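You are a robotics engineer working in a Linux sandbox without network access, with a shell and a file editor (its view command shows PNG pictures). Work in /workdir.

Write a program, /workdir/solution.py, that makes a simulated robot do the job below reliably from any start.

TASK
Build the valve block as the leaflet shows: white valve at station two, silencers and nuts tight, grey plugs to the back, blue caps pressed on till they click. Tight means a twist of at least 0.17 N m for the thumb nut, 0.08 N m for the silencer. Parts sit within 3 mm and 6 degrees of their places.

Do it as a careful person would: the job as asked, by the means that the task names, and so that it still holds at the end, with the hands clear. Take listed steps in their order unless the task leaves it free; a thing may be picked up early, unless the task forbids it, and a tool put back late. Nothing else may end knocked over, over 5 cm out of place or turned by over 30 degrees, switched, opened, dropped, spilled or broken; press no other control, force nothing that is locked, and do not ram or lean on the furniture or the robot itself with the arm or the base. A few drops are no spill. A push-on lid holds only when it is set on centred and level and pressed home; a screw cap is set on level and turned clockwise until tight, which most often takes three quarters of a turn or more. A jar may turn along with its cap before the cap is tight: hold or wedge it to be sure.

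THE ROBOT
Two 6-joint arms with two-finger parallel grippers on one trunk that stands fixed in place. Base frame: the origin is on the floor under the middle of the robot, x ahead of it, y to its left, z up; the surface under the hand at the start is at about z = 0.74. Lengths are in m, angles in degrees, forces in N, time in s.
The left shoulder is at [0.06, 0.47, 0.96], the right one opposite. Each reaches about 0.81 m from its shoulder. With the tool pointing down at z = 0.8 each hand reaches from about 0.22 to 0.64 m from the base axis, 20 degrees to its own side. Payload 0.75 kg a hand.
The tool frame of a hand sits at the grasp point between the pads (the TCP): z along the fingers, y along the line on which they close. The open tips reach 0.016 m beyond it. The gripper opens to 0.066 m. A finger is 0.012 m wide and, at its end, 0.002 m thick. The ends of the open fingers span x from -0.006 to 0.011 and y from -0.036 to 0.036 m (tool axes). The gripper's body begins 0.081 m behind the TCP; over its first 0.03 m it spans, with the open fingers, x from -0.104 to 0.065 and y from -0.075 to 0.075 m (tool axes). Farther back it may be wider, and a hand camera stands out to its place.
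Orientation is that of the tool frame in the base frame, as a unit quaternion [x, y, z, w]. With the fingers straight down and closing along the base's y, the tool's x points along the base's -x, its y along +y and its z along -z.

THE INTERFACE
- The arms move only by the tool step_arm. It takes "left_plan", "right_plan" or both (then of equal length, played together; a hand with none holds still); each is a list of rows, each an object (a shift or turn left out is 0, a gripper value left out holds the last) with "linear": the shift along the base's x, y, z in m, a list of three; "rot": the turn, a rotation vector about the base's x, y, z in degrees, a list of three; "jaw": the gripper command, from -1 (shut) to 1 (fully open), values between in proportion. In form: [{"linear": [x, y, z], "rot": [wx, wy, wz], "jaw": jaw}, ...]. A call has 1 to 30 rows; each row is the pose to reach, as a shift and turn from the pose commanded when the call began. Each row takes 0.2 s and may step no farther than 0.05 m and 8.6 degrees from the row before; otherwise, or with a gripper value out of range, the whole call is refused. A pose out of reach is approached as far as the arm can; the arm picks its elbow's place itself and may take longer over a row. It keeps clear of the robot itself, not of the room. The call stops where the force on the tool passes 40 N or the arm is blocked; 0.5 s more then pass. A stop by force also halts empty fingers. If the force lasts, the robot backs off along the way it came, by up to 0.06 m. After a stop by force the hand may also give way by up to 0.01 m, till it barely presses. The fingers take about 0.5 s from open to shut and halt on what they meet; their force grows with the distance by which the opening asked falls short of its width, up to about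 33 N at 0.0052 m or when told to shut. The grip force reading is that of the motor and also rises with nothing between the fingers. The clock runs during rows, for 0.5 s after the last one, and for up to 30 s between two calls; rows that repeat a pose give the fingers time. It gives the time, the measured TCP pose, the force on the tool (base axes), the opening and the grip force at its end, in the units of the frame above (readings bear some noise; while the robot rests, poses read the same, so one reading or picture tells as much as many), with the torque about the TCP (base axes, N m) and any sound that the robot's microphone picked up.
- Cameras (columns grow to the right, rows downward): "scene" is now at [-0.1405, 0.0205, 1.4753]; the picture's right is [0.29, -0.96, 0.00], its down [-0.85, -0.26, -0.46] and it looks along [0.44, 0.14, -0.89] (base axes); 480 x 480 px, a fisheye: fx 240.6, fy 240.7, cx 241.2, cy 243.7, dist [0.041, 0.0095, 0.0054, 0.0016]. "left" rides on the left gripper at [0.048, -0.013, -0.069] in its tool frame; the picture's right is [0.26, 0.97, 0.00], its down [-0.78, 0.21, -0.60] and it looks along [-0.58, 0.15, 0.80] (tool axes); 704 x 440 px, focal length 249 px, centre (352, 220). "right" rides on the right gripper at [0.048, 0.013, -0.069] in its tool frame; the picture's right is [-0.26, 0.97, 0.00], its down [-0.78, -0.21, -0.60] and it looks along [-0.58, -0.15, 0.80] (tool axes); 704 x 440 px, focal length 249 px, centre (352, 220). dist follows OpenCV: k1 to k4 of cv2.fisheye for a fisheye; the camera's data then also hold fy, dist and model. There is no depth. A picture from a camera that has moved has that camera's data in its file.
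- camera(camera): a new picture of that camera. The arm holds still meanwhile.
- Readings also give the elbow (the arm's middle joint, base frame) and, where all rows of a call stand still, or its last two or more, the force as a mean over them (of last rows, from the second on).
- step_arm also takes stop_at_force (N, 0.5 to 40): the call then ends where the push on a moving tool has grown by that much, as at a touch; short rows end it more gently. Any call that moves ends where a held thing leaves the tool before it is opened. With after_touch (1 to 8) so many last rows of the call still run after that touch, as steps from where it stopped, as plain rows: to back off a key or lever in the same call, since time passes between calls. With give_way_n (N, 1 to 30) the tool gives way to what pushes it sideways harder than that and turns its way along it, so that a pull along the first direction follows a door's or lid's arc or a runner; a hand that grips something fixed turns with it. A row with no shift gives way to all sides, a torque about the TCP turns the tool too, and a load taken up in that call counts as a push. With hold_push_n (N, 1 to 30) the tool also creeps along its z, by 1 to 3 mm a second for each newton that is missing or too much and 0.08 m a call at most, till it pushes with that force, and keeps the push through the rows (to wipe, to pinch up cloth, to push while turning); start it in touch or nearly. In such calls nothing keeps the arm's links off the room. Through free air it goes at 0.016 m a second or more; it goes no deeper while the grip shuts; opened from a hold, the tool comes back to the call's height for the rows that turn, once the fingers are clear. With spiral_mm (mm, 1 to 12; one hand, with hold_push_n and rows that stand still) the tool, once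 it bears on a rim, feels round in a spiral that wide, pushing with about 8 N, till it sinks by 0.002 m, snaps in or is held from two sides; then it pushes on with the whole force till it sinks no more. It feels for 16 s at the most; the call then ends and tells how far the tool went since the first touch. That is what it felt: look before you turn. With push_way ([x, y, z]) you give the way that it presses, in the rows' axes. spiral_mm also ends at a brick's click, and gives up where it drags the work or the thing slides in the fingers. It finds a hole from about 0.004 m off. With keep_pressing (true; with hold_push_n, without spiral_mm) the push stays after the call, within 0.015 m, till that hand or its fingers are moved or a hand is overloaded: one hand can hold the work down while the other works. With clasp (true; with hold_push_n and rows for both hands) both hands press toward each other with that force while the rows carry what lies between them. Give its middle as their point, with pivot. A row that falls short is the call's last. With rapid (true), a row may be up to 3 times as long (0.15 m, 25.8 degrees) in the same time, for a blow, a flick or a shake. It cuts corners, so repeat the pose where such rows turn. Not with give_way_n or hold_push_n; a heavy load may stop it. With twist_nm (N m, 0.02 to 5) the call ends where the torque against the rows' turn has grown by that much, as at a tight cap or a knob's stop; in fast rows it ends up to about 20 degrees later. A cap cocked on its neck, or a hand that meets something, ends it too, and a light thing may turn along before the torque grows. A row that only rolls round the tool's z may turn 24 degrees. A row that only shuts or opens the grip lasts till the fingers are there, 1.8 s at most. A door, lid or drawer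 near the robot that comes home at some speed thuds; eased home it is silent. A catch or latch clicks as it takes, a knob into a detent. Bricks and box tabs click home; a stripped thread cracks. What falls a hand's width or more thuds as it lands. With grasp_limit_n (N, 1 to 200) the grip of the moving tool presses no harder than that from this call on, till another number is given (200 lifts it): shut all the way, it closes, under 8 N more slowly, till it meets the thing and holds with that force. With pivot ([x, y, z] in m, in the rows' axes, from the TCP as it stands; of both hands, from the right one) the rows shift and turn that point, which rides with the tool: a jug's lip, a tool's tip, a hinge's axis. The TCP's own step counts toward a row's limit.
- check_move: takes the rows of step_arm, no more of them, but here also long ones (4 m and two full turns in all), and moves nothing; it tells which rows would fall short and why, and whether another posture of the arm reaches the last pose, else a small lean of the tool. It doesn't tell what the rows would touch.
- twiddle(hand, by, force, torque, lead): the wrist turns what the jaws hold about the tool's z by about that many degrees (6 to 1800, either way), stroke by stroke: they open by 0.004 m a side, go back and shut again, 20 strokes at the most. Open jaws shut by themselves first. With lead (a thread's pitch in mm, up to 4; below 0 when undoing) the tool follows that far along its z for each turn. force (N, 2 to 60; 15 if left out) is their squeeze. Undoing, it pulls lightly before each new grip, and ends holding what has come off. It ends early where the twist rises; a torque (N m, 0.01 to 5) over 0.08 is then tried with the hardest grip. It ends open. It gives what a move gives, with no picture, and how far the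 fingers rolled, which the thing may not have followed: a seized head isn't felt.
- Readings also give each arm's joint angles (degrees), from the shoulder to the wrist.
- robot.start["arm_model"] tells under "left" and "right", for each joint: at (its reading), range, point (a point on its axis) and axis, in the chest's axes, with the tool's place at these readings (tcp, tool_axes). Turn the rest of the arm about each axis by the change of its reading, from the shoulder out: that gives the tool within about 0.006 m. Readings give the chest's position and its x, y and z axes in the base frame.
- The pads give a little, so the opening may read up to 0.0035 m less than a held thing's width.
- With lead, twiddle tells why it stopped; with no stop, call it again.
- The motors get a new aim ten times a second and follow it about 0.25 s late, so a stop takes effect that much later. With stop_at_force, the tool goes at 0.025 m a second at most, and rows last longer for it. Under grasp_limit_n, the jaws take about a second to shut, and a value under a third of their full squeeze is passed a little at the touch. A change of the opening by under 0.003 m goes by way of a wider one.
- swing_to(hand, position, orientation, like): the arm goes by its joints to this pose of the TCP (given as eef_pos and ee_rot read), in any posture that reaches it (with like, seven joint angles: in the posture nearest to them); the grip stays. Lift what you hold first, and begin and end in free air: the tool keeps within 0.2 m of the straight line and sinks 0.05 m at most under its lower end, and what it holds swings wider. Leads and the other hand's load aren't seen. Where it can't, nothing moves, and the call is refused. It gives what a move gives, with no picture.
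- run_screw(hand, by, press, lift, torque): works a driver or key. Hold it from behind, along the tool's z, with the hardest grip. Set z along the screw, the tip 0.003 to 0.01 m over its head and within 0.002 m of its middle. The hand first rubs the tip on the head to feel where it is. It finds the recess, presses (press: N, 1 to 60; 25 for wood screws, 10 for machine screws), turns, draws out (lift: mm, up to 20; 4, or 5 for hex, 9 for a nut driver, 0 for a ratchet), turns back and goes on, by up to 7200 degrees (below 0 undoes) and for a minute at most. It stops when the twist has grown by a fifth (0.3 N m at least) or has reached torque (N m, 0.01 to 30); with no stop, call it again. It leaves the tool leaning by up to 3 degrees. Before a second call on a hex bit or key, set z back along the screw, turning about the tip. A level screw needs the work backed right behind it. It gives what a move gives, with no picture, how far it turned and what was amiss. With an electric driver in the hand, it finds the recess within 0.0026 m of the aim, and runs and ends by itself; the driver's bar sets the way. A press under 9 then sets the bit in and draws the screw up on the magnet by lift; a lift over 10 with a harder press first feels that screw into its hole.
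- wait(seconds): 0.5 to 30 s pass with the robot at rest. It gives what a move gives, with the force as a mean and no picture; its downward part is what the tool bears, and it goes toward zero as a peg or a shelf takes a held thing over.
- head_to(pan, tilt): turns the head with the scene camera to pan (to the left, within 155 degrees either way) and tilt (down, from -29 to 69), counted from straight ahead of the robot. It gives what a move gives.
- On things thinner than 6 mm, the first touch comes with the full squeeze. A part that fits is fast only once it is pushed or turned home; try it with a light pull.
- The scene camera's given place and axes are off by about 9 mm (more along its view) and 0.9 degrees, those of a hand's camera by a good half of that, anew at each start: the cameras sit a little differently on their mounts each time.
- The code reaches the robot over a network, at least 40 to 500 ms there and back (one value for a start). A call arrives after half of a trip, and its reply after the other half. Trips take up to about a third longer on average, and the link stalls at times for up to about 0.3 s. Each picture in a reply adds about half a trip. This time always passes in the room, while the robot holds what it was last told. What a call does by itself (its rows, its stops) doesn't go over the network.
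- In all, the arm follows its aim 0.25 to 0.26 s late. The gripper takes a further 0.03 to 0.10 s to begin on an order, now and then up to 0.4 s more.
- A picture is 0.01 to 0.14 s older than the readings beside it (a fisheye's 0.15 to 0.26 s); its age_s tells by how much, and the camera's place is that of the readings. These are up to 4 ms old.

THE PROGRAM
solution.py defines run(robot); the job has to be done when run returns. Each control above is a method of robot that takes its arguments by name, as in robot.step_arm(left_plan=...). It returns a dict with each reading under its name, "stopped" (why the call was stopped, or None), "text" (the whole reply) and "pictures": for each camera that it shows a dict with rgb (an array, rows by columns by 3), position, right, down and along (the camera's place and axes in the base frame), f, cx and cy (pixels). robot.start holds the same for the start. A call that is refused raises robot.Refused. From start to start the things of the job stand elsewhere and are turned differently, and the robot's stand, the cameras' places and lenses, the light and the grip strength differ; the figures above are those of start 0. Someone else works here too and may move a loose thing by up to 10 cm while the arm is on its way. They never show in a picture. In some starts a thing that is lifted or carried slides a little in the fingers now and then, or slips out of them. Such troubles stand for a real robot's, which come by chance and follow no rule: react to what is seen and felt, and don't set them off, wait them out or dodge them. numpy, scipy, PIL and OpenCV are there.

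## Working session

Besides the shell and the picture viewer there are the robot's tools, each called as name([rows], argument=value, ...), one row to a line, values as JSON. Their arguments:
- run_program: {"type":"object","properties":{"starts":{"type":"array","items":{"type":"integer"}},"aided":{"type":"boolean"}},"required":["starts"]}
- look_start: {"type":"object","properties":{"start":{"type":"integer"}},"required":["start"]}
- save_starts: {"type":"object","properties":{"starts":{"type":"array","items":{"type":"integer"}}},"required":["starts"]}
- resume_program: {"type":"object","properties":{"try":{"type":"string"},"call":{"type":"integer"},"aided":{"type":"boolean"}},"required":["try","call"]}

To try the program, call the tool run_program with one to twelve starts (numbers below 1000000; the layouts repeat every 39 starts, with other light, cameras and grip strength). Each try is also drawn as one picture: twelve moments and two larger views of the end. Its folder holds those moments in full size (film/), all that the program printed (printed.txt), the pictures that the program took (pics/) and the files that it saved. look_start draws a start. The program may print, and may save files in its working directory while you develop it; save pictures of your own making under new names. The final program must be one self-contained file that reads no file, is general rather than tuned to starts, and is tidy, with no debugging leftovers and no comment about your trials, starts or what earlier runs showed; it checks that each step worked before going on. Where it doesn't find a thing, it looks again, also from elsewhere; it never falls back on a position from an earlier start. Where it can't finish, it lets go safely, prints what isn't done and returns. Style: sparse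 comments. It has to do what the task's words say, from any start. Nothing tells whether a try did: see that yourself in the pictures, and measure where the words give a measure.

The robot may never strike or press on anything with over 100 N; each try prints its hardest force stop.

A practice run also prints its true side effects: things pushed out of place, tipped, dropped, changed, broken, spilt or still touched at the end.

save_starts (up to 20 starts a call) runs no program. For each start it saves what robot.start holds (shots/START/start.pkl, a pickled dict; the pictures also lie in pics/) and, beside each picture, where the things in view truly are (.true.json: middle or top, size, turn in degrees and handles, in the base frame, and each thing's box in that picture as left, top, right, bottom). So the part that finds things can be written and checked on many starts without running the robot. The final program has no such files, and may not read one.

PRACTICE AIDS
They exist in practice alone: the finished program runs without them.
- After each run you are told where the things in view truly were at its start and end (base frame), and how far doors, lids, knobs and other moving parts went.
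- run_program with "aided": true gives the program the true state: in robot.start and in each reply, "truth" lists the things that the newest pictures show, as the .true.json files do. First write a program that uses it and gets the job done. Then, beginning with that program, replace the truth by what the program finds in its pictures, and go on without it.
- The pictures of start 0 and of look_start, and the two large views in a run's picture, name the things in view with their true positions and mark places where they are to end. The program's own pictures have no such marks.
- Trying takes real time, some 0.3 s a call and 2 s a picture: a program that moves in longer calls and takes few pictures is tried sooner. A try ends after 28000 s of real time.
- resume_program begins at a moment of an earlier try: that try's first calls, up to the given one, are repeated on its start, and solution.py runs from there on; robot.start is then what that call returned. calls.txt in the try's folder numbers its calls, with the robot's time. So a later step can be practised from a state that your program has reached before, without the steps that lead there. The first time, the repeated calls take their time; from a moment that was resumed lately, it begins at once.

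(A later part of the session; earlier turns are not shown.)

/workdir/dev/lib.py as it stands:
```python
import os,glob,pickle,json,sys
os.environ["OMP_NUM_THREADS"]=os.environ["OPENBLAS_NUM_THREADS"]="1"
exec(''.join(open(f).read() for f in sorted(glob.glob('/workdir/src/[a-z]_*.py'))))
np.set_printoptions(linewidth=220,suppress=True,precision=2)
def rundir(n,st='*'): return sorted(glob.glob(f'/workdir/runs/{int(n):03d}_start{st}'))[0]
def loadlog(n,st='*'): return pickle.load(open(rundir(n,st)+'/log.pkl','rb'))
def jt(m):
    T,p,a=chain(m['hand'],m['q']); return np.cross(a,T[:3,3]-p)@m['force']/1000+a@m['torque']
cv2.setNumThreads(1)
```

```bash
cd /workdir && cat src/e_vision.py src/f_find.py
```

```text
# ---------------------------------------------------------------- hand cameras

FOCAL, CENTRE, FRAME = 249.0, np.array([351.5, 219.5]), np.array([704, 440])
EDGE_NOISE = 1.8
Fit = collections.namedtuple("Fit", "T quality seen information")


def camera_pose(data):
    u, _, v = np.linalg.svd(np.array([data["right"], data["down"], data["along"]]).T)
    T = pose(np.array(data["position"]) * 1000)
    T[:3, :3] = u @ v
    return T


def project(P):
    return FOCAL * P[..., :2] / np.maximum(P[..., 2:], 1) + CENTRE


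def sample(image, uv):
    flat = np.clip(uv, -9e3, 9e3).reshape(len(uv), -1, 2).astype(np.float32)
    return cv2.remap(image, flat, None, cv2.INTER_LINEAR, borderMode=cv2.BORDER_REPLICATE).reshape(*uv.shape[:-1], -1)


def tones(rgb, on_table):
    """Each pixel's blueness, greenness and brightness on a log scale, counted from the mat's."""
    r, g, b = np.log(cv2.GaussianBlur(rgb.astype(np.float32), (0, 0), 0.8) + 6).transpose(2, 0, 1)
    image = np.dstack([b - r, g - (r + b) / 2, (r + g + b) / 3])
    seen = sample(image, on_table)
    seen = seen[(seen[:, 0] > 0.05) & (seen[:, 0] < 0.8) & (abs(seen[:, 1]) < 0.15) & (seen[:, 2] > 4)]
    if len(seen) < 20:
        return image - np.float32([0.38, 0, 4.7])
    return image - np.median(seen[seen[:, 0] > np.percentile(seen[:, 0], 85) - 0.12], axis=0)


@functools.lru_cache(None)
def fingers(width):
    s = Shape()
    for side in (-1, 1):
        def inner(x, z):
            return np.array([x, side * (width / 2 + 0.102 * (16 - z)), z])

        def outer(x, z):
            return np.array([x, side * (width / 2 + 2.42 + 0.433 * (16 - z)), z])

        face = np.array([0.0, -side, 0.0])
        s.line(inner(6.7, 16), inner(-1, 16), face, -UP, 0, 2)
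        s.line(inner(-2.67, 14), inner(-22.32, -40), face, -UP).line(outer(8.09, 14), outer(15.03, -20), face, -UP)
        s.line(inner(-0.3, -7.17), inner(-17.25, -53.68), face, face, 0, 0.5)
        s.line(inner(2.53, -5.9), inner(9.67, -41.69), face, face, 0, 0.5)
        s.solid([f(x, z) for f in (inner, outer) for x, z in ((7.7, 16), (-2, 16), (19, -39), (-22, -39))])
        knuckle = ((19, -38), (24, -43), (26, -50), (24, -57), (-22, -39), (-30, -60), (21, -81), (-30, -81))
        s.solid([[x, side * (width / 2 + y), z] for y in (5.6, 28) for x, z in knuckle])
    return s


class Picture:
    """A hand camera's picture, with the camera's pose and a mask over the fingers."""

    def __init__(self, rgb, camera, arm=None, q=None):
        self.rgb, self.camera, self.arm, self.q = rgb, camera, arm, q
        self.image = cv2.GaussianBlur(np.sqrt(rgb.astype(np.float32) + 8) * 16, (0, 0), 0.7)
        self.mask = np.full(rgb.shape[:2], 255, np.uint8)
        self.mask[4:-4, 4:-4] = 0

    def pixels(self, points):
        return project(apply(inv(self.camera), points))

    def silhouette(self, shape, T, grow=0):
        mask = np.zeros_like(self.mask)
        for corners in shape.corners:
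            P = apply(inv(self.camera) @ T, corners)
            if P[:, 2].max() > 5:
                cv2.fillConvexPoly(mask, cv2.convexHull(project(P).round().astype(np.int32)), 255)
        return cv2.dilate(mask, np.ones((2 * grow + 1,) * 2, np.uint8))

    def cover(self, shape, T):
        self.mask |= self.silhouette(shape, T, 3)

    def free(self, uv):
        return sample(self.mask, uv)[..., 0] == 0

    def colours(self):
        """For each colour, how well each pixel matches it."""
        uv = lattice(range(8, FRAME[0], 16), range(8, FRAME[1], 16))
        channels = cv2.split(tones(self.rgb, uv[self.free(uv)]))
        offs = ([np.maximum(low - c, c - high) / soft for c, low, high, soft in zip(channels, ends[::2], ends[1::2], (0.06, 0.04, 0.2))]
                for ends in COLOURS.values())
        return [np.clip(1 - np.max(off, axis=0), 0, 1) for off in offs]

    def grain(self):
        """The strength of the edge at each pixel, times the cosine and sine of twice its direction."""
        soft = cv2.GaussianBlur(self.image, (0, 0), 1.5)
        x, y = cv2.Sobel(soft, -1, 1, 0), cv2.Sobel(soft, -1, 0, 1)
        c, s = (x * x - y * y).sum(2), (2 * x * y).sum(2)
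        size = np.hypot(c, s) + 1
        return np.dstack([c, s]) * (np.minimum(np.sqrt(size) / 55, 1) / size)[..., None]

    def showing(self, colour):
        return np.uint8(255 * (self.colours[list(COLOURS).index(colour)] > 0.9)) & ~self.mask

    def unhidden(self, rows, T, others):
        eye = self.camera[:3, 3]
        for other in others:
            points = apply(T, rows[:, :3])
            if (norm(np.cross(unit(points - eye), other.middle() - eye), axis=1) < other.shape.radius).any():
                rows = rows[~other.shape.hides(apply(inv(other.T), eye), apply(inv(other.T), points))]
        return rows

    def outline(self, shape, T, others=(), most=9999):
        return self.unhidden(shape.outline(apply(inv(T), self.camera[:3, 3]), most), T, others)

    def likeness(self, shape, T, others=(), shifts=np.zeros(3), most=200):
        """How much of the shape has its own colours; what is out of sight counts against it."""
        whole = shape.face(apply(inv(T), self.camera[:3, 3]), most)
        skin, match, area = self.unhidden(whole, T, others), 0, 1e-6
        for colour in np.unique(skin[:, 7]).astype(int):
            rows = skin[skin[:, 7] == colour]
            uv = project(apply(inv(self.camera) @ T, rows[:, :3]) + (shifts @ self.camera[:3, :3])[..., None, :])
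            free = self.free(uv)
            match, area = match + sample(self.colours[colour], uv)[..., 0] * free @ rows[:, 6], area + free @ rows[:, 6]
        return match / (0.5 * area + 0.5 * whole[:, 6].sum())

    def rays(self, T, edges):
        """Edge points in the camera's frame, their pixels, and their directions along and across."""
        T = inv(self.camera) @ T
        P = apply(T, edges[:, :3])
        uv = project(P)
        along = unit(project(P + 0.1 * edges[:, 3:6] @ T[:3, :3].T) - uv)
        return P, uv, along, along[:, ::-1] * [-1, 1]

    def nearest_edges(self, uv, along, across, polarity, radius):
        """The offset and the contrast of the best edge across each point."""
        s = np.arange(-radius - 2, radius + 2.01, 0.5)
        strip = s[:, None, None] * across[:, None, None] + np.array([[-1.0], [0], [1]]) * along[:, None, None]
        profile = sample(self.image, uv[:, None, None] + strip).mean(2)
        step = profile[:, 2:] - profile[:, :-2]
        size = np.where(step.sum(2) * polarity[:, None] < 0, 0, norm(step, axis=2) / 1.73)
        peak = (size[:, 1:-1] >= size[:, :-2]) & (size[:, 1:-1] > size[:, 2:])
        k = (peak * np.sqrt(size[:, 1:-1]) * np.exp(-0.5 * (s[2:-2] / (0.8 * radius)) ** 2)).argmax(1)
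        i = np.arange(len(k))
        a, b, c = size[i, k], size[i, k + 1], size[i, k + 2]
        return s[k + 2] + 0.25 * (a - c) / np.minimum(a - 2 * b + c, -1e-6) * peak[i, k], b * peak[i, k]

    def fit(self, shape, T, cov, radii=(6, 4, 3, 2, 2), others=(), start=None):
        """Moves the shape till its edges lie on those of the picture; T and cov are the prior."""
        prior, stiffness = T, np.linalg.inv(cov)
        T = T if start is None else start
        for n, radius in enumerate(radii):
            if n % 2 == 0:
                edges = self.outline(shape, T, others)
                edges = edges[self.free(self.rays(T, edges)[1])] if len(edges) else edges
            if len(edges) < 10:
                return Fit(prior, 0.0, 0.0, np.zeros((6, 6)))
            P, uv, along, across = self.rays(T, edges)
            offset, contrast = self.nearest_edges(uv, along, across, edges[:, 12], radius)
            weight = np.clip((contrast - 1.5) / 5, 0, 1) * edges[:, 13]
            g = (np.c_[across * FOCAL, -((uv - CENTRE) * across).sum(1)] / P[:, 2:]) @ (inv(self.camera) @ T)[:3, :3]
            J = np.c_[g, np.radians(np.cross(edges[:, :3], g))]
            x, pull = np.zeros(6), stiffness @ twist_of(inv(prior) @ T)
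            for scale in (0.6, 0.6, 0.3, 0.3, 0.3):
                w = weight / (1 + ((offset - J @ x) / (radius * scale)) ** 2) ** 2 / EDGE_NOISE ** 2
                x = np.linalg.solve(J.T * w @ J + stiffness, J.T @ (w * offset) - pull)
            T = T @ pose(x[:3], x[3:])
        seen = edges[:, 13].sum()
        return Fit(T, (weight * (abs(offset - J @ x) < 0.8)).sum() / (seen + 3), seen, J.T * w @ J)

    def search(self, shape, T, span, step, yaws, others=(), keep=4):
        """The poses on a level grid round T that match the picture's edges and colours best."""
        line = step * np.arange(-round(span / step), round(span / step) + 1)
        grid, found = lattice(line, line, [0]), []
        for yaw in yaws:
            turned = yawed(apply(T, shape.middle), yaw) @ T
            edges = self.outline(shape, turned, others, 50 + 1.5 * shape.radius)
            if len(edges):
                P, _, _, across = self.rays(turned, edges)
                uv = project(P + (grid @ self.camera[:3, :3])[:, None])
                (x, y), grain, free = across.T, sample(self.grain, uv), self.free(uv)
                support = np.maximum(grain[..., 0] * (x * x - y * y) + grain[..., 1] * 2 * x * y, 0)
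                score = support * free @ edges[:, 13] / (free @ edges[:, 13] + 0.1 * edges[:, 13].sum())
                score *= 0.05 + self.likeness(shape, turned, others, grid, 40) ** 2
                found.append((score.max(), pose(grid[score.argmax()]) @ turned))
        return [T for _, T in sorted(found, key=lambda f: -f[0])[:keep]]


def find_mount(rgb, given, width):
    """The camera's true pose on the tool, from where the open fingers show."""
    picture, shape = Picture(rgb, given), fingers(round(width))
    P, _, _, across = picture.rays(np.eye(4), shape.edges[shape.edges[:, 13] >= 1])
    line = np.arange(-12, 12.1, 1.5)
    grid = np.array(list(itertools.product(line, line, np.arange(-20, 20.1, 2))), np.float32)
    uv = project(P + grid[:, None])
    grey = cv2.GaussianBlur(np.minimum(picture.image.mean(2), 170), (0, 0), 2)
    score = np.minimum(abs(sample(grey, uv + 3 * across) - sample(grey, uv - 3 * across)), 25).mean((1, 2))
    start = pose(given[:3, :3] @ grid[score.argmax()])
    return tr(x=0.27) @ inv(picture.fit(shape, start, spread(5, 5, 5, 0.5, 0.5, 0.5)).T) @ given


# ---------------------------------------------------------------- finding things

SCORE = operator.attrgetter("score")
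LYING = spread(3, 3, 2, 0.5, 0.5, 8)
# The rest is also sought under the seal and the bar on the rest, at these heights.
ALONGSIDE = {("rest", "seal"): 0, ("bar", "rest"): 15}


def scene_pixels(data, points):
    P = apply(inv(camera_pose(data)), points)
    r = np.hypot(P[..., :1], P[..., 1:2]) + 1e-9
    t = np.arctan2(r, P[..., 2:])
    bent = t * np.polyval([*data["dist"][::-1], 1], t * t)
    return P[..., :2] * bent / r * [data["f"], data["fy"]] + [data["cx"], data["cy"]]


def find_in_scene(data):
    """The rough poses of the manifold and the leaflet, each with a score."""
    image = tones(data["rgb"], scene_pixels(data, lattice(range(300, 700, 15), range(-400, 400, 15), [TABLE])))
    mat = np.float32((abs(image[..., 0]) < 0.17) & (abs(image[..., 2]) < 0.6))
    pale = np.float32(image[..., 0] < -0.17) * np.clip((image[..., 2] + 0.6) / 0.4, 0, 1)

    def best_place(*patches):
        places = lattice(range(300, 1000, 20), range(-300, 301, 25), range(-130, -49, 8))
        for _ in range(3):
            scores = np.zeros(len(places))
            for yaw in np.unique(places[:, 2]):
                chosen = places[:, 2] == yaw
                for points, shows in patches:
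                    P = apply(tr(z=TABLE) @ rz(yaw), points) + places[chosen, None] * [1, 1, 0]
                    scores[chosen] += sample(shows, scene_pixels(data, P)).mean((1, 2)) / len(patches)
            best = places[np.argsort(-scores)[:1 if len(places) > 5000 else 12]].mean(0)
            places = best + lattice(range(-16, 17, 4), range(-20, 21, 4), range(-5, 6))
        return tr(*best[:2], TABLE) @ rz(best[2]), scores.max()

    along = np.linspace(-1, 1, 15)
    block = np.vstack([lattice(150 * along, [-44], [5]), lattice(143 * along, [-20, 0, 24], [DECK])])
    around = np.vstack([lattice(150 * along, [-62, 78], [0]), lattice([-172, 172], 45 * along, [0])])
    sheet = np.vstack([lattice(202 * along, [0.36 * z - 96], [z]) for z in (8, 20, 120, 250)])
    before = np.vstack([lattice(200 * along, [-108], [0]), lattice([-224, 224], 30 * along - 70, [0])])
    return best_place((block, pale), (around, mat)), best_place((sheet, pale * (image[..., 2] > 0.2)), (before, mat))


def blobs(picture, colour, known):
    """The middle and the size of each patch of that colour on the table."""
    mat = cv2.morphologyEx(picture.showing("mat"), cv2.MORPH_OPEN, np.ones((11, 11), np.uint8))
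    if not mat.any():
        return []
    patches = picture.showing(colour) & cv2.fillConvexPoly(mat, cv2.convexHull(cv2.findNonZero(mat)), 255)
    for thing in known:
        patches &= ~picture.silhouette(thing.shape, thing.T, 1)
    _, _, stats, centres = cv2.connectedComponentsWithStats(cv2.morphologyEx(patches, cv2.MORPH_OPEN, np.ones((3, 3), np.uint8)))
    return zip(centres[1:], stats[1:, cv2.CC_STAT_AREA])


def rated(picture, kind, fit, others):
    """A sighting, scored by its edges, its colours and how it stands out from its surroundings."""
    shape = SHAPES[kind]
    ring = picture.silhouette(shape, fit.T, 5) & ~picture.silhouette(shape, fit.T, 2)
    for other in others:
        if norm(other.middle() - fit.T[:3, 3]) < other.shape.radius + shape.radius:
            ring &= ~picture.silhouette(other.shape, other.T)
    alike = np.count_nonzero(ring & picture.showing(KINDS[kind].colour)) / (1 + np.count_nonzero(ring))
    score = fit.quality * picture.likeness(shape, fit.T, others) * (1 - 0.7 * alike)
    return Thing(kind, fit.T, score * (1 if tilt_of(fit.T) < 45 else 0.88))


def best_match(picture, kind, starts, cov, others, radii=(4, 3, 2, 2)):
    """The best sighting that comes of fitting from each of the starts."""
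    shape = SHAPES[kind]
    fits = [picture.fit(shape, T, about(inv(T) @ pose(apply(T, shape.middle)), cov), radii, others) for T in starts]
    return max((rated(picture, kind, fit, others) for fit in fits), key=SCORE, default=Thing(kind, np.eye(4)))


def sightings(picture, kind, known):
    """Things of that kind in the picture, however they lie."""
    shape, eye = SHAPES[kind], picture.camera[:3, 3]
    for thing in known:
        if (kind, thing.kind) in ALONGSIDE and norm(thing.middle() - eye) < 400:
            T = tr(*thing.T[:2, 3], TABLE + ALONGSIDE[kind, thing.kind]) @ rz(yaw_of(thing.T))
            starts = [picture.search(shape, T @ tr(y=y), 12, 2, (-3, 0, 3), known, 1) for y in range(-48, 49, 24)]
            yield best_match(picture, kind, sum(starts, []), LYING, known)
    for centre, area in blobs(picture, KINDS[kind].colour, known):
        ray = picture.camera[:3, :3] @ np.r_[(centre - CENTRE) / FOCAL, 1]
        best = Thing(kind, np.eye(4))
        for rest, level in itertools.product(KINDS[kind].rests, KINDS[kind].levels):
            depth = (TABLE + level + apply(rest, shape.middle)[2] - eye[2]) / ray[2]
            T = tr(*(eye + depth * ray)[:2], TABLE + level) @ rest
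            if best.score < 0.75 and 0 < depth * norm(ray) < 480 and 0.2 < area / (1 + picture.silhouette(shape, T).sum() / 255) < 2.5:
                span, yaws = 3 + shape.radius / 4, headings(kind, rest, min(18, 500 / shape.radius))
                starts = picture.search(shape, T, span, max(span / 6, depth / 120), yaws, known, 4)
                best = max(best, best_match(picture, kind, starts, LYING, known), key=SCORE)
        if best.score > 0:
            yield best
```

```bash
cd /workdir/dev && cat ed.py mk.sh ex1.py harness.py off.py o.sh g.sh r.sh; cat ex3.py
```

```text
import glob
def sub(old,new,count=1):
    hits=[p for p in sorted(glob.glob('/workdir/src/*.py'))+['/workdir/dev/harness.py'] if old in open(p).read()]
    assert len(hits)==1,(hits,old)
    s=open(hits[0]).read(); assert s.count(old)==count,(s.count(old),old)
    open(hits[0],'w').write(s.replace(old,new))
def redef(name,new,indent='    '):
    import re
    pat=re.compile(r'^%sdef %s\(.*?\n(?=\n+(?:%s)?\S|\Z)'%(indent,name,indent),re.S|re.M)
    hits=[p for p in sorted(glob.glob('/workdir/src/*.py')) if pat.search(open(p).read())]
    assert len(hits)==1,(hits,name)
    s=open(hits[0]).read(); assert len(pat.findall(s))==1
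    open(hits[0],'w').write(pat.sub(lambda m:new.lstrip('\n'),s))
#!/bin/bash
# mk.sh experiment.py [run call]
cd /workdir; cat src/[a-z]_*.py dev/harness.py dev/$1 > solution.py
if [ -n "$2" ]; then echo "RESUME=('$2',$3)" >> solution.py; else echo "RESUME=None" >> solution.py; fi
python -c "import ast;ast.parse(open('solution.py').read())"
def main(job):
    if not RESUME: job.survey(); checkpoint('survey')
    done = sum(t.seat is not None for t in job.things)
    if not done: job.persist(job.bring_manifold, job.best_site())
    for kind, seat in STEPS[done:]: job.persist(job.advance, kind, seat)
    checkpoint('end')
    log('DOUBTFUL', [t.kind for t in job.doubtful()])
    job.finish()


# ======== dev harness
import pickle, time, os, sys, traceback
cv2.setNumThreads(1)
np.set_printoptions(linewidth=220, suppress=True, precision=2)
OUT = open('out.txt', 'w')
def log(*a):
    print('#%d' % REC.n, *[round(float(x), 2) if isinstance(x, (float, np.floating)) else x for x in a], file=OUT, flush=True)
class Rec:
    def __init__(s, robot):
        s.said = '', 0; s._r = robot; s.start = robot.start; s.Refused = robot.Refused; s.n = 0; s.log = []; s.truth = robot.start.get('truth'); s.last = robot.start
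    def __getattr__(s, name):
        if name.startswith('__'): raise AttributeError(name)
        def f(**k):
            r = getattr(s._r, name)(**k); s.n += 1
            if r.get('truth') and name == 'camera': s.truth = r['truth']
            if 'clock' in r: s.last = r
            s.log.append(dict(n=s.n, name=name, k=k, r={a: b for a, b in r.items() if a != 'pictures'}))
            ex = [l for l in r['text'].split('\n') if l and not l.startswith(('left_', 'right_', 'chest', 'head', 'clock', 'left joints', 'right joints', 'taken', 'stops so far'))]
            if ex and 'torque grew' not in ex[0] and (ex[0][:22] != s.said[0] or s.n > s.said[1] + 12): s.said = ex[0][:22], s.n; log('   >>', name, [e.replace('; the commanded pose is now the measured one', '').replace(', approached as far as the arm can', '') for e in ex])
            return r
        return f
def truth_pose(t):
    T = pose([t['centre'][0] * 1000, t['centre'][1] * 1000, t['foot_top_z'][0] * 1000]) @ rz(t['yaw'])
    return T @ tr(y={'valve coil': -5.5}.get(t['name'], 0))
NAMES = {'manifold': 'valve manifold', 'seal': 'seal plate', 'bar': 'clamp bar', 'valve': 'solenoid valve', 'white valve': 'solenoid valve', 'coil': 'valve coil', 'cap': 'coil cap', 'nut': 'thumb nut', 'silencer': 'silencer', 'rest': 'ribbed rest', 'holder': 'silencer holder', 'leaflet': 'leaflet'}
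def truths():
    t = REC.truth or []
    return t['things'] if isinstance(t, dict) else t
def true_near(kind, T):
    c = [t for t in truths() if NAMES[kind] == t['name']]
    return min(c, key=lambda t: norm((truth_pose(t) - T)[:3, 3])) if c else None
def rel_truth(kind, T):
    t, m = true_near(kind, T), true_near('manifold', T)
    if not t or not m: return None
    R = inv(truth_pose(m)) @ truth_pose(t)
    return np.r_[R[:3, 3], yaw_of(R), t['tilt']].round(1)
PICS = []
_look = Arm.look
def look(self):
    p = _look(self); p.n = REC.n
    p.rec = dict(n=REC.n, hand=self.hand, q=self.q, width=self.width, camera=p.camera, tool=self.tool(), mount=self.mount, fits=[], truth=truths(),
                 things=[(t.kind, t.T, t.seat is not None, t is self.held) for t in JOB.things]); PICS.append(p.rec)
    return p
Arm.look = look
_upd = Belief.update
def upd(self, view, hand, fit, floor):
    d = twist_of(inv(view(self.x)) @ fit.T)
    if abs(d).max() > 1.5: log('manifold', hand, 'q', fit.quality, 'seen', int(fit.seen), d)
    _upd(self, view, hand, fit, floor)
Belief.update = upd
MOVES = []
_play = play
def play(plans, **o):
    before = {a: (a.q, a.aim) for a in plans}; r = _play(plans, **o)
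    for a in plans: MOVES.append(dict(n=REC.n, hand=a.hand, q0=before[a][0], aim0=before[a][1], aims=np.array(plans[a]), q=a.q, held=a.held and a.held.kind, stopped=r, force=a.force, torque=a.torque))
    return r
def hook(cls, name):
    def deco(f):
        g = getattr(cls, name); setattr(cls, name, lambda *a, **k: f(lambda: g(*a, **k), *a, **k))
    return deco
def P6(T): return np.r_[T[:3, 3], yaw_of(T), tilt_of(T)].round(1)
def mark(p, kind, T, q=1): p.rec['fits'].append((kind, None, inv(p.camera) @ T, q, 0))
QS = []
@hook(Picture, 'fit')
def _(go, *a, **k):
    f = go(); QS.append(f.quality); return f
Trouble.__init__ = lambda s, m: (log('TROUBLE', m), Exception.__init__(s, m))[1]
@hook(Bench, 'see_manifold')
def _(go, s, p, *a):
    QS.clear(); r = go(); mark(p, 'manifold', s.manifold.T)
    if not r and s.table_points is not None: log('  no manifold', max(QS))
    return r
@hook(Bench, 'gather')
def _(go, s, ps, kinds):
    old = list(s.things); go()
    for t in s.others(*old): log('  found', t.kind, t.score, P6(t.T).round()); [mark(p, t.kind, t.T) for p in ps]
@hook(Bench, 'locate')
def _(go, s, p, t):
    T = t.T; QS.clear(); mark(p, t.kind, T, 0); r = go(); mark(p, t.kind, t.T); log('  locate', r, max(QS), twist_of(inv(T) @ t.T).round(1)); return r
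@hook(Bench, 'see_held')
def _(go, s, p):
    a = p.arm; G = a.grip; QS.clear(); mark(p, a.held.kind, a.tool() @ G, 0)
    try: go()
    finally:
        d = twist_of(tr(*-PAD) @ a.grip @ inv(G) @ tr(*PAD)).round(1); mark(p, a.held.kind, a.tool() @ a.grip)
        if abs(d).max() > 1 or max(QS) < .5: log('  held', max(QS), d)
@hook(Bench, 'off_seat')
def _(go, s, p, t):
    QS.clear(); r = go(); log('  SITS', t.kind, max(QS), r if r is None else P6(r), 'truth', rel_truth(t.kind, t.T)); mark(p, t.kind, t.T if r is None else t.T @ r); return r
@hook(Job, 'next_move')
def _(go, s, *a):
    m = go(); A = m.thing.T @ m.grip.T; B = (m.place if m.seat is None else s.manifold.T @ m.seat) @ m.grip.T
    log('MOVE', m.thing.kind, m.arm.hand, 'w', m.grip.width, P6(m.thing.T).round(), 'lean', round(180 - tilt_of(A)), '->', P6(m.place).round() if m.seat is None else 'seat %s' % m.seat[0, 3], 'lean', round(180 - tilt_of(B)), m.arm.joints(B).round()); return m
@hook(Job, 'pick')
def _(go, s, arm, t, g):
    r = go(); log('  picked', r, QS[-1], 'w', arm.width, twist_of(tr(*-PAD) @ arm.grip @ g.T @ tr(*PAD)).round(1) if r else ''); return r
@hook(Job, 'aim_at_seat')
def _(go, s, arm, seat):
    r = go(); T = arm.tool() @ arm.grip; tt = rel_truth(arm.held.kind, T); S = np.r_[seat[:3, 3], 0, 0]
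    log('  at', P6(inv(s.manifold.T) @ T) - S, 'truth', None if tt is None else tt - S, 'F', arm.force.round()); return r
@hook(Arm, 'home_in')
def _(go, s, T, point, tol):
    n = REC.n; m = s.miss(T, point); go()
    if REC.n - n > 6: log('  home', REC.n - n, m.round(1), s.miss(T, point).round(1))
@hook(Arm, 'roll')
def _(go, s, to, **k):
    r = go()
    if k and k.get("step", 23) > 5 and r: log("  roll", k, round(s.q[5]), s.torque[2], s.width, r[-75:-45])
    return r
@hook(Job, 'drag')
def _(go, s, stud, by):
    T = s.manifold.T; log('DRAG', stud, by.round()); go(); log('  dragged', (apply(s.manifold.T, (*stud, 0)) - apply(T, (*stud, 0))).round(), P6(s.manifold.T))
@hook(Job, 'best_site')
def _(go, s):
    r = s.site = go(); log('SITE', P6(s.manifold.T), '->', P6(r), [t.kind for t in s.in_lane(r)]); return r
@hook(Job, 'persist')
def _(go, s, *a):
    checkpoint(); go()
def freeze(o, memo):
    if id(o) in memo: return memo[id(o)]
    if o is REC: return ('@', 'REC')
    if isinstance(o, Shape):
        for n, x in SHAPES.items():
            if x is o: return ('@', 'SHAPES[%r]' % n)
    if isinstance(o, list): return [freeze(x, memo) for x in o]
    if isinstance(o, tuple): return ('#', type(o).__name__, [freeze(x, memo) for x in o])
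    if isinstance(o, dict): return {k: freeze(x, memo) for k, x in o.items()}
    if type(o).__module__ == Job.__module__ and hasattr(o, '__dict__'):
        d = memo[id(o)] = {'@class': type(o).__name__}; d.update({k: freeze(x, memo) for k, x in o.__dict__.items()}); return d
    return o
def thaw(o, memo):
    if id(o) in memo: return memo[id(o)]
    if isinstance(o, tuple):
        if o[0] == '@': return eval(o[1])
        x = [thaw(x, memo) for x in o[2]]; return tuple(x) if o[1] == 'tuple' else globals()[o[1]](*x)
    if isinstance(o, list): return [thaw(x, memo) for x in o]
    if isinstance(o, dict):
        if '@class' not in o: return {k: thaw(x, memo) for k, x in o.items()}
        c = globals()[o['@class']]; r = memo[id(o)] = c.__new__(c); r.__dict__.update({k: thaw(x, memo) for k, x in o.items() if k != '@class'}); return r
    return o
def checkpoint(tag=''):
    os.makedirs('ck', exist_ok=True); pickle.dump(freeze(JOB, {}), open('ck/%d.pkl' % REC.n, 'wb')); log('CK', tag, int(REC.last['clock']), 'cpu', int(time.process_time()))
def run(robot):
    global REC, JOB
    REC = Rec(robot)
    try:
        if RESUME:
            REC.n = RESUME[1]; JOB = thaw(pickle.load(open('/workdir/runs/%s/ck/%d.pkl' % RESUME, 'rb')), {})
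        else: JOB = Job(REC)
        main(JOB)
    except Exception:
        log(traceback.format_exc()); print(traceback.format_exc()[-500:])
    finally:
        pickle.dump(dict(log=REC.log, pics=PICS, moves=MOVES), open('log.pkl', 'wb'))
from data import *
def thaw(o, memo):
    if id(o) in memo: return memo[id(o)]
    if isinstance(o, tuple):
        if o[0] == '@': return None if o[1]=='REC' else eval(o[1])
        x = [thaw(x, memo) for x in o[2]]; return tuple(x) if o[1] == 'tuple' else globals()[o[1]](*x)
    if isinstance(o, list): return [thaw(x, memo) for x in o]
    if isinstance(o, dict):
        if '@class' not in o: return {k: thaw(x, memo) for k, x in o.items()}
        c = globals()[o['@class']]; r = memo[id(o)] = c.__new__(c); r.__dict__.update({k: thaw(x, memo) for k, x in o.items() if k != '@class'}); return r
    return o
def load(run,st,n=None):
    f=sorted(glob.glob(rundir(run,st)+'/ck/%s.pkl'%(n or '*')),key=lambda f:int(f.split('/')[-1][:-4]))[0]; return thaw(pickle.load(open(f,'rb')),{})
def P6(T): return np.r_[T[:3, 3], yaw_of(T), tilt_of(T)].round(1)
#!/bin/bash
cat $(ls -d /workdir/runs/* | tail -1)/out.txt | cut -c1-${1:-260}
#!/bin/bash
# g.sh run [pattern] [width]
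for d in /workdir/runs/$1*; do echo "== $(basename $d) $(grep CK $d/out.txt | tail -1)"; grep -E "${2:-TROUBLE|>>|SITE|DOUBT|Error}" $d/out.txt | grep -v "heard: snap" | cut -c1-${3:-170}; done
#!/bin/bash
# r.sh run_start from to [width]
awk -F'[# ]' -v a=$2 -v b=$3 '$2>=a && $2<=b' /workdir/runs/$1/out.txt | cut -c1-${4:-170} | tr -s ' '
def main(job):
    arm = job.arms[0]
    for a in job.arms: a.note(REC.start); a.aim = a.resting_aim()
    thing = job.mounted()[0]
    def yaw():
        job.follow(arm.look()); return rel_truth('silencer', thing.T)
    def at(x, z, q6=-100, w=25):
        arm.ease(); arm.jaws(25); arm.roll(q6); yaw()
        point = np.array([x, 0, 14.])
        T = thing.T @ tr(z=z) @ DOWN @ tr(*-point)
        T = T @ yawed(point, q6 - arm.joints(T)[5])
        if w < 25: arm.lift(20); arm.jaws(w)
        arm.home_in(tr(z=-2.5) @ T, point, 0.6); arm.ease()
        return T, point
    def ny():
        y = yaw(); return None if y is None else y[3]
    across = min((arm.joints(job.manifold.T @ tr(-134, 8, 20) @ rz(a - 34) @ DOWN)[5] for a in (0, 180)), key=abs)
    at(1.5, 27, across + 30); log('start', ny()); arm.jaws(0); arm.roll(arm.aim[5] - 50, step=6)
    at(1.5, 27, across - 30); arm.jaws(0); out = []
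    for k in range(20):
        arm.roll(arm.aim[5] + 4); t = [arm.torque[2]]
        for _ in range(3): arm.note(REC.wait(seconds=0.5)); t.append(arm.torque[2])
        arm.look(); y = rel_truth('silencer', thing.T)
        out.append('%s:%.2f' % (y is not None and y[3], np.mean(t)))
    log(' '.join(out))
    for z, a in ((33, 0), (20, 0), (16, 0), (11, 0), (11, 10), (11, 0)):
        T, p = at(2, z, across - 16 + a); arm.jaws(0); w = arm.width; m = arm.miss(T, p)[:3].round(1); tz = []
        for k in range(4): arm.roll(arm.aim[5] + 8, step=6); tz.append((float(arm.torque[2]), round(arm.width, 1)))
        log('z', z, m, round(w, 1), tz, ny())
        arm.ease(); arm.jaws(25)
```

```bash
cd /workdir/dev && ls ../runs | tail -20; grep -nE "MOVE (nut|silencer)|roll|SITS (nut|sil)" ../runs/031_start8/out.txt | cut -c1-170 | head -60
```

```text
025_start31
026_start14
027_start17
027_start21
027_start23
027_start3
027_start38
027_start7
028_start31
029_start31
030_start31
031_start0
031_start14
031_start8
032_start8
033_start8
034_start8
035_start8
036_start8
037_start8
29:#42 MOVE silencer right w 16 [ 391. -262.  740.   -0.    0.] lean 0 -> [270.  40. 740.  30.   0.] lean 0 [69. 53. 59. -5. 69.  8.]
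32:#63 MOVE silencer left w 16 [270.  40. 741.  30.   1.] lean 1 -> seat -134.0 lean 0 [-47.  45.  70.   2.  66. -13.]
39:#121   roll {'twist_nm': 0.07} -68 [-0.07 -0.11 -0.12] 14.8 torque grew by the amount aske
40:#134   roll {'twist_nm': 0.1} -120 [-0.15 -0.17 -0.08] 14.8 torque grew by the amount aske
41:#139   SITS silencer 0.76 [-0.  -0.  -0.2  0.   0.1] truth [-134.2    8.7   23.    10.     0. ]
43:#139 MOVE silencer right w 16 [ 300. -267.  740.   -0.    0.] lean 0 -> seat 134.0 lean 0 [41. 35. 90. -5. 57. 11.]
55:#212   roll {'twist_nm': 0.07} -10 [ 0.29 -0.13 -0.14] 14.1 torque grew by the amount aske
56:#222   roll {'twist_nm': 0.1} -105 [-0.19  0.16 -0.05] 14.8 torque grew by the amount aske
57:#227   SITS silencer 0.78 [ 0.  -0.1 -0.2  0.   0.3] truth None
123:#512 MOVE nut right w 24 [ 247. -166.  740.   -0.    0.] lean 0 -> [290.  30. 740.   0.   0.] lean 0 [67. 55. 60. -5. 67.  6.]
127:#528 MOVE nut right w 24 [ 247. -167.  740.   -0.    0.] lean 0 -> [290.  30. 740.   0.   0.] lean 0 [67. 55. 60. -5. 67.  6.]
130:#535 MOVE nut left w 24 [237. -75. 740.   0.   0.] lean 0 -> seat -98.0 lean 0 [-51.  44.  65.   2.  72.  14.]
142:#659   roll {'twist_nm': 0.07} 126 [-0.34 -0.13 -0.12] 22.9 torque grew by the amount aske
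145:#682   roll {'twist_nm': 0.07} -162 [0.01 0.05 0.01] 0.0 ): the held thing left the too
149:#702   roll {'twist_nm': 0.07} -158 [-0.14 -0.07 -0.19] 22.9 torque grew by the amount aske
151:#722   roll {'twist_nm': 0.07} -155 [0.06 0.05 0.11] 18.9 torque grew by the amount aske
154:#747   roll {'twist_nm': 0.07} -153 [-0.19 -0.17 -0.17] 22.9 torque grew by the amount aske
155:#765   roll {'twist_nm': 0.07} -157 [ 0.1   0.16 -0.21] 22.9 torque grew by the amount aske
157:#770 MOVE nut left w 24 [393.  70. 819.   0.   0.] lean 0 -> seat -98.0 lean 0 [-51.  41.  71.   2.  69.  12.]
```

```bash
cd /workdir/dev && for r in 035 036 037; do cat ../runs/${r}_*/out.txt | cut -c1-260; done; cat calls.py
```

```text
#545   home 18 [ 0.8 -1.5  0.7  0.1  0.4 -0.6] [ 0.8 -0.3 -0.1  0.5 -1.  -0. ]
#643 79.0:0.50/0.41/0.07 76.0:0.60/0.60/0.07 73.0:0.50/0.41/0.06 70.0:0.60/0.51/0.05 67.0:0.70/0.34/0.04 64.0:0.80/0.73/0.07 61.0:0.60/0.54/0.07 58.0:0.70/0.68/0.03 55.0:0.80/0.67/0.11 52.0:0.70/0.51/0.05 49.0:0.90/0.71/0.14 46.0:0.80/0.61/0.08 43.0:0.70/0.41/
#654   home 7 [ 1.3  0.7 -0.9  0.9 -1.5 -1.3] [ 0.2 -0.4 -0.9  0.3 -0.3  0.2]
#669 fast [(0.19, 22.6, 22.9, [1.0, -1.0], 33.0)]
#693 slow [(0.22, 22.9, 21.8, [5.0, -5.0], 31.0)]
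#717   home 7 [ -1.   -4.  -12.2   0.2  -0.5  -0.7] [-0.3 -0.2 -0.3  0.4 -0.3  0.2]
#735   home 10 [ 1.2  2.5 -3.4  0.7 -0.7 -0.1] [ 0.6 -0.1 -3.6  0.2 -0.7 -0. ]
#752   home 9 [-0.8 -0.9 -3.7  0.1 -0.5 -0.7] [-0.4  0.4 -3.4 -0.2  0.   0.1]
#756 deep [(0.27, 21.1, 21.1, [1.0, 2.0], 21.0), (0.36, 21.5, 21.5, [-0.0, -1.0], 16.0), (0.42, 21.5, 21.1, [0.0, 1.0], 12.0)]
#774   home 11 [ 1.8  1.8 -5.8 -0.3 -0.4 -0. ] [-0.1 -0.5 -3.2 -0.2 -0.1  0. ]
#797   home 16 [ 0.3  0.5 -3.6 -0.2  0.1 -0.2] [-0.1  0.  -0.9  0.  -0.3  0.1]
#816   home 11 [-1.1  0.6 -1.1  0.2 -0.2 -0.4] [-0.1 -0.3 -1.5  0.1 -0.2 -0. ]
#843 short [(0.21, 22.9, 22.9, [-0.0, -1.0], 13.0), (0.25, 22.9, 22.9, [-1.0, -1.0], 13.0), (0.18, 22.9, 22.9, [-2.0, -1.0], 13.0), (0.23, 22.9, 22.9, [-1.0, -1.0], 13.0)]
#857   home 8 [-1.1  0.7 -1.1  0.5 -0.3 -0.1] [ 0.2 -0.2 -3.7  0.  -0.1 -0. ]
#875   home 11 [ 1.5  2.7 -0.   0.3 -0.4 -0.5] [ 0.1  0.5 -0.5  0.1  0.   0.1]
#879 high [(0.1, 22.9, 22.9, [1.0, -1.0], 13.0)]
#524   home 8 [ 0.9 -0.1 -7.   0.1 -0.4  0.3] [-0.6  0.5 -2.9  0.3 -0.1 -0.1]
#529 z 2.5 [-0.2  1.  -0.3] 22.9 [0.18, 0.1] 34.0
#542   home 7 [ 0.   3.1 -6.5  1.  -0.7 -0.4] [ 0.3 -0.5 -3.5 -0.2 -0.4 -0. ]
#547 z 1 [ 0.4 -1.3 -1.8] 22.9 [0.14, 0.13] 31.0
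#562   home 9 [-0.2 -5.3 -8.4 -1.3 -1.3  0.2] [ 0.4 -0.6 -2.2 -0.1 -0.2  0.2]
#567 z 0 [ 0.3 -1.9  0.1] 22.6 [0.19, 0.26] 30.0
#582   home 9 [-1.4 -5.  -4.7 -0.6 -0.9 -0.5] [ 0.4 -0.6 -2.7  0.1  0.   0.2]
#587 z -1 [ 0.8 -1.9 -0.3] 22.6 [0.18, 0.2] 29.0
#606   home 13 [ 0.3 -4.9 -6.8 -1.  -0.4  0.2] [ 0.7 -0.5 -0.5 -0.2 -0.1  0.1]
#611 z -2 [ 0.1 -0.8  2.3] 21.5 [0.39, 0.51] 20.0
#626 z -3 [-0.5  1.3  1.2] 21.5 [0.41, 0.43] 18.0
#643 z -4 [ 0.  -0.8  2.1] 21.1 [0.39, 0.32] 16.0
#657   home 8 [ 0.2 -2.3 -1.6 -0.  -0.4  0.3] [ 0.1 -0.2 -3.1  0.2 -0.3  0.1]
#662 z -6 [ 0.  -0.4 -0.3] 21.1 [0.4, 0.34] 13.0
#679   home 11 [ 2.5 -2.3 -1.3  0.9 -1.  -0.7] [ 0.2 -0.7 -3.1  0.  -0.2 -0. ]
#684 z -9 [ 1.  -3.5  2.5] 20.0 [0.18, 0.36] 12.0
#708   home 18 [ 2.5 -8.8  1.5 -0.9 -0.9 -0.4] [ 0.3 -0.3 -2.9  0.2  0.2  0.1]
#713 z -12 [-0.2  0.3 -1.8] 20.0 [0.24, 0.37] 11.0
#149 start None
#165   home 10 [-0.1 -0.3 -3.6  0.3  0.4  0.5] [-0.5  0.2 -1.5  0.1 -0.2  0.1]
#267 False:0.04 False:0.04 False:0.06 False:0.07 False:0.00 False:0.03 False:0.05 False:0.02 False:0.12 False:0.11 False:0.12 False:0.14 False:0.14 False:0.18 False:0.21 False:0.20 False:0.22 False:0.20 False:0.15 False:0.08
#282 z 33 [-0.3  0.4 -0.9] 14.8 [(0.09, 14.8), (0.06, 14.4), (0.21, 14.4), (0.2, 14.8)] None
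#301 z 20 [-0.9 -0.7  0.4] 15.2 [(0.07, 15.2), (0.11, 15.2), (0.18, 15.2), (0.18, 15.2)] None
#318 z 16 [-0.8 -1.2 -0.2] 15.5 [(0.1, 15.5), (0.09, 15.2), (0.18, 15.2), (0.13, 15.5)] None
#337 z 11 [0.1 0.1 0.2] 18.1 [(0.11, 18.1), (0.03, 17.8), (0.05, 16.6), (0.18, 16.3)] None
#366   home 23 [ 3.1  0.5 -1.3  1.4 -1.1 -0.3] [ 0.6  0.6 -1.3  1.3 -0.3  0.2]
#373 z 11 [ 0.6  1.4 -2.4] 17.8 [(0.02, 17.4), (0.02, 16.6), (0.27, 16.3), (0.36, 16.6)] None
#389 z 11 [ 0.8  0.5 -1.3] 18.1 [(0.12, 18.1), (0.04, 17.8), (-0.01, 16.6), (0.15, 16.3)] None
from lib import *
r=sys.argv[1].split(':'); a,b=int(sys.argv[2]),int(sys.argv[3]); only=sys.argv[4] if len(sys.argv)>4 else ''
L=loadlog(*r); M={m['n']:m for m in L['moves']}
for e in L['log']:
    if a<=e['n']<=b and e['name']!='camera' and 'clock' in e['r']:
        h='left' if 'left_plan' in e['k'] or e['k'].get('hand')=='left' else 'right'; r=e['r']; o={k:v for k,v in e['k'].items() if 'plan' not in k}; pl=e['k'].get(h+'_plan',[{}])
        what='jaw' if 'jaw' in pl[0] else 'n%d'%len(pl)
        s=' '.join(map(str,[e['n'],what,o or '',(np.array(r[h+'_eef_pos'])*1000).round(1).tolist(),'q6',r[h+'_joint angles'][6],'w',round(1000*r[h+'_gripper_width'],1),'g',round(r[h+'_grasp_force']),'F',np.round(r[h+'_contact_force']).astype(int).tolist(),'Tz',r[h+'_ft_torque'][2],(r['stopped'] or '')[20:50]])).replace(', ',' ')
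        if any(x in s for x in only.split(',')): print(s)
```

```bash
cd /workdir/dev && python calls.py 031:8 60 230 twist; echo; python calls.py 031:8 535 780 twist; echo; for r in 029 030; do python calls.py $r:31 0 2000 twist; echo; done; python calls.py 031:0 0 900 twist
```

```text
96 n15 {'twist_nm': 0.08} [426.9 93.5 805.4] q6 -164.4 w 14.8 g 23 F [0 -1 -5] Tz -0.02 
103 n15 {'twist_nm': 0.07} [424.7 94.3 805.2] q6 -164.4 w 14.8 g 24 F [-4 4 -3] Tz -0.01 
109 n15 {'twist_nm': 0.07} [423.3 94.6 804.4] q6 -165.1 w 14.8 g 23 F [-3 3 -1] Tz -0.06 
121 n15 {'twist_nm': 0.07} [423.7 94.5 803.1] q6 67.8 w 14.8 g 23 F [-3 4 -1] Tz -0.12 ft hand): the torque grew by t
134 n4 {'twist_nm': 0.1} [423.7 94.5 803.1] q6 119.8 w 14.8 g 23 F [-4 6 1] Tz -0.08 ft hand): the torque grew by t
169 n14 {'twist_nm': 0.08} [417.6 -177.8 807.1] q6 164.2 w 15.2 g 23 F [1 1 0] Tz 0.03 
185 n15 {'twist_nm': 0.07} [415.0 -179.6 804.5] q6 164.9 w 14.8 g 23 F [-1 -2 0] Tz 0.1 
200 n15 {'twist_nm': 0.07} [413.6 -179.9 804.4] q6 164.1 w 14.8 g 23 F [0 2 0] Tz 0.08 
212 n15 {'twist_nm': 0.07} [410.9 -183.3 803.3] q6 -9.8 w 14.1 g 23 F [-2 -2 6] Tz -0.14 ght hand): the torque grew by 
222 n4 {'twist_nm': 0.1} [412.4 -179.0 806.1] q6 -104.9 w 14.8 g 23 F [4 4 2] Tz -0.05 ght hand): the torque grew by 

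598 n15 {'twist_nm': 0.08} [398.3 58.2 847.8] q6 -164.4 w 22.9 g 23 F [4 -5 5] Tz 0.05 
609 n15 {'twist_nm': 0.07} [399.5 57.7 841.0] q6 -164.0 w 22.9 g 23 F [-3 4 -1] Tz -0.01 
620 n15 {'twist_nm': 0.07} [398.8 58.0 840.1] q6 -164.0 w 22.9 g 23 F [0 -1 0] Tz 0.01 
631 n15 {'twist_nm': 0.07} [397.1 59.3 838.3] q6 -164.4 w 22.6 g 23 F [-9 11 -3] Tz -0.03 
642 n15 {'twist_nm': 0.07} [398.3 58.3 840.1] q6 -164.0 w 22.9 g 23 F [-7 7 -1] Tz 0.01 
653 n15 {'twist_nm': 0.07} [397.4 59.3 839.8] q6 -164.1 w 22.9 g 23 F [3 -4 1] Tz 0.01 
659 n15 {'twist_nm': 0.07} [398.7 58.6 840.7] q6 -126.4 w 22.9 g 23 F [0 0 0] Tz -0.12 eft hand): the torque grew by 
669 n4 {'twist_nm': 0.21} [389.7 53.2 839.9] q6 80.5 w 17.8 g 23 F [-2 -4 2] Tz 0.06 
682 n15 {'twist_nm': 0.07} [398.9 57.4 846.7] q6 161.9 w 0.0 g 18 F [2 -2 1] Tz 0.01 ft hand): the held thing left 
693 n4 {'twist_nm': 0.21} [383.0 60.9 841.0] q6 80.2 w 16.3 g 23 F [-10 4 0] Tz -0.03 
702 n15 {'twist_nm': 0.07} [389.9 68.9 841.5] q6 158.5 w 22.9 g 23 F [-2 1 0] Tz -0.19 ft hand): the torque grew by t
712 n4 {'twist_nm': 0.21} [387.8 68.8 841.2] q6 81.5 w 22.9 g 23 F [0 1 0] Tz 0.17 
722 n15 {'twist_nm': 0.07} [391.3 61.8 846.3] q6 154.7 w 18.9 g 23 F [4 -7 0] Tz 0.11 ft hand): the torque grew by t
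737 n4 {'twist_nm': 0.21} [381.0 64.6 840.2] q6 80.3 w 17.0 g 23 F [-6 -3 5] Tz 0.06 
747 n15 {'twist_nm': 0.07} [388.0 72.2 841.8] q6 153.4 w 22.9 g 22 F [-4 6 0] Tz -0.17 ft hand): the torque grew by t
753 n4 {'twist_nm': 0.21} [387.1 70.6 841.6] q6 83.4 w 22.9 g 23 F [-3 2 1] Tz 0.13 
765 n15 {'twist_nm': 0.07} [387.7 71.3 837.4] q6 157.4 w 22.9 g 23 F [1 -2 1] Tz -0.21 ft hand): the torque grew by t



252 n15 {'twist_nm': 0.08} [415.3 174.4 803.0] q6 -164.6 w 14.8 g 33 F [-2 2 -2] Tz 0.0 
259 n15 {'twist_nm': 0.07} [413.9 174.1 803.0] q6 -164.1 w 14.6 g 33 F [0 0 -1] Tz -0.06 
265 n15 {'twist_nm': 0.07} [413.4 173.8 802.8] q6 -163.8 w 14.6 g 33 F [2 -1 -1] Tz -0.04 
276 n15 {'twist_nm': 0.07} [412.2 174.5 803.4] q6 32.7 w 14.8 g 33 F [0 -2 1] Tz -0.15 ft hand): the torque grew by t
282 n4 {'twist_nm': 0.1} [412.8 175.3 801.8] q6 121.9 w 14.8 g 33 F [1 -1 1] Tz -0.08 ft hand): the torque grew by t
659 n15 {'twist_nm': 0.08} [441.9 -86.0 807.0] q6 164.3 w 14.8 g 33 F [-2 -2 -2] Tz -0.01 
676 n15 {'twist_nm': 0.07} [439.5 -86.2 803.7] q6 164.5 w 14.6 g 33 F [2 0 0] Tz -0.02 
692 n15 {'twist_nm': 0.07} [439.2 -86.3 803.6] q6 164.2 w 14.6 g 34 F [-5 -6 1] Tz 0.03 
708 n15 {'twist_nm': 0.07} [438.6 -85.8 806.6] q6 -52.1 w 14.5 g 34 F [-1 0 2] Tz -0.03 ght hand): the torque grew by 
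719 n4 {'twist_nm': 0.1} [439.4 -87.1 803.3] q6 -112.9 w 14.6 g 33 F [-6 -6 -1] Tz -0.07 ght hand): the torque grew by 
```

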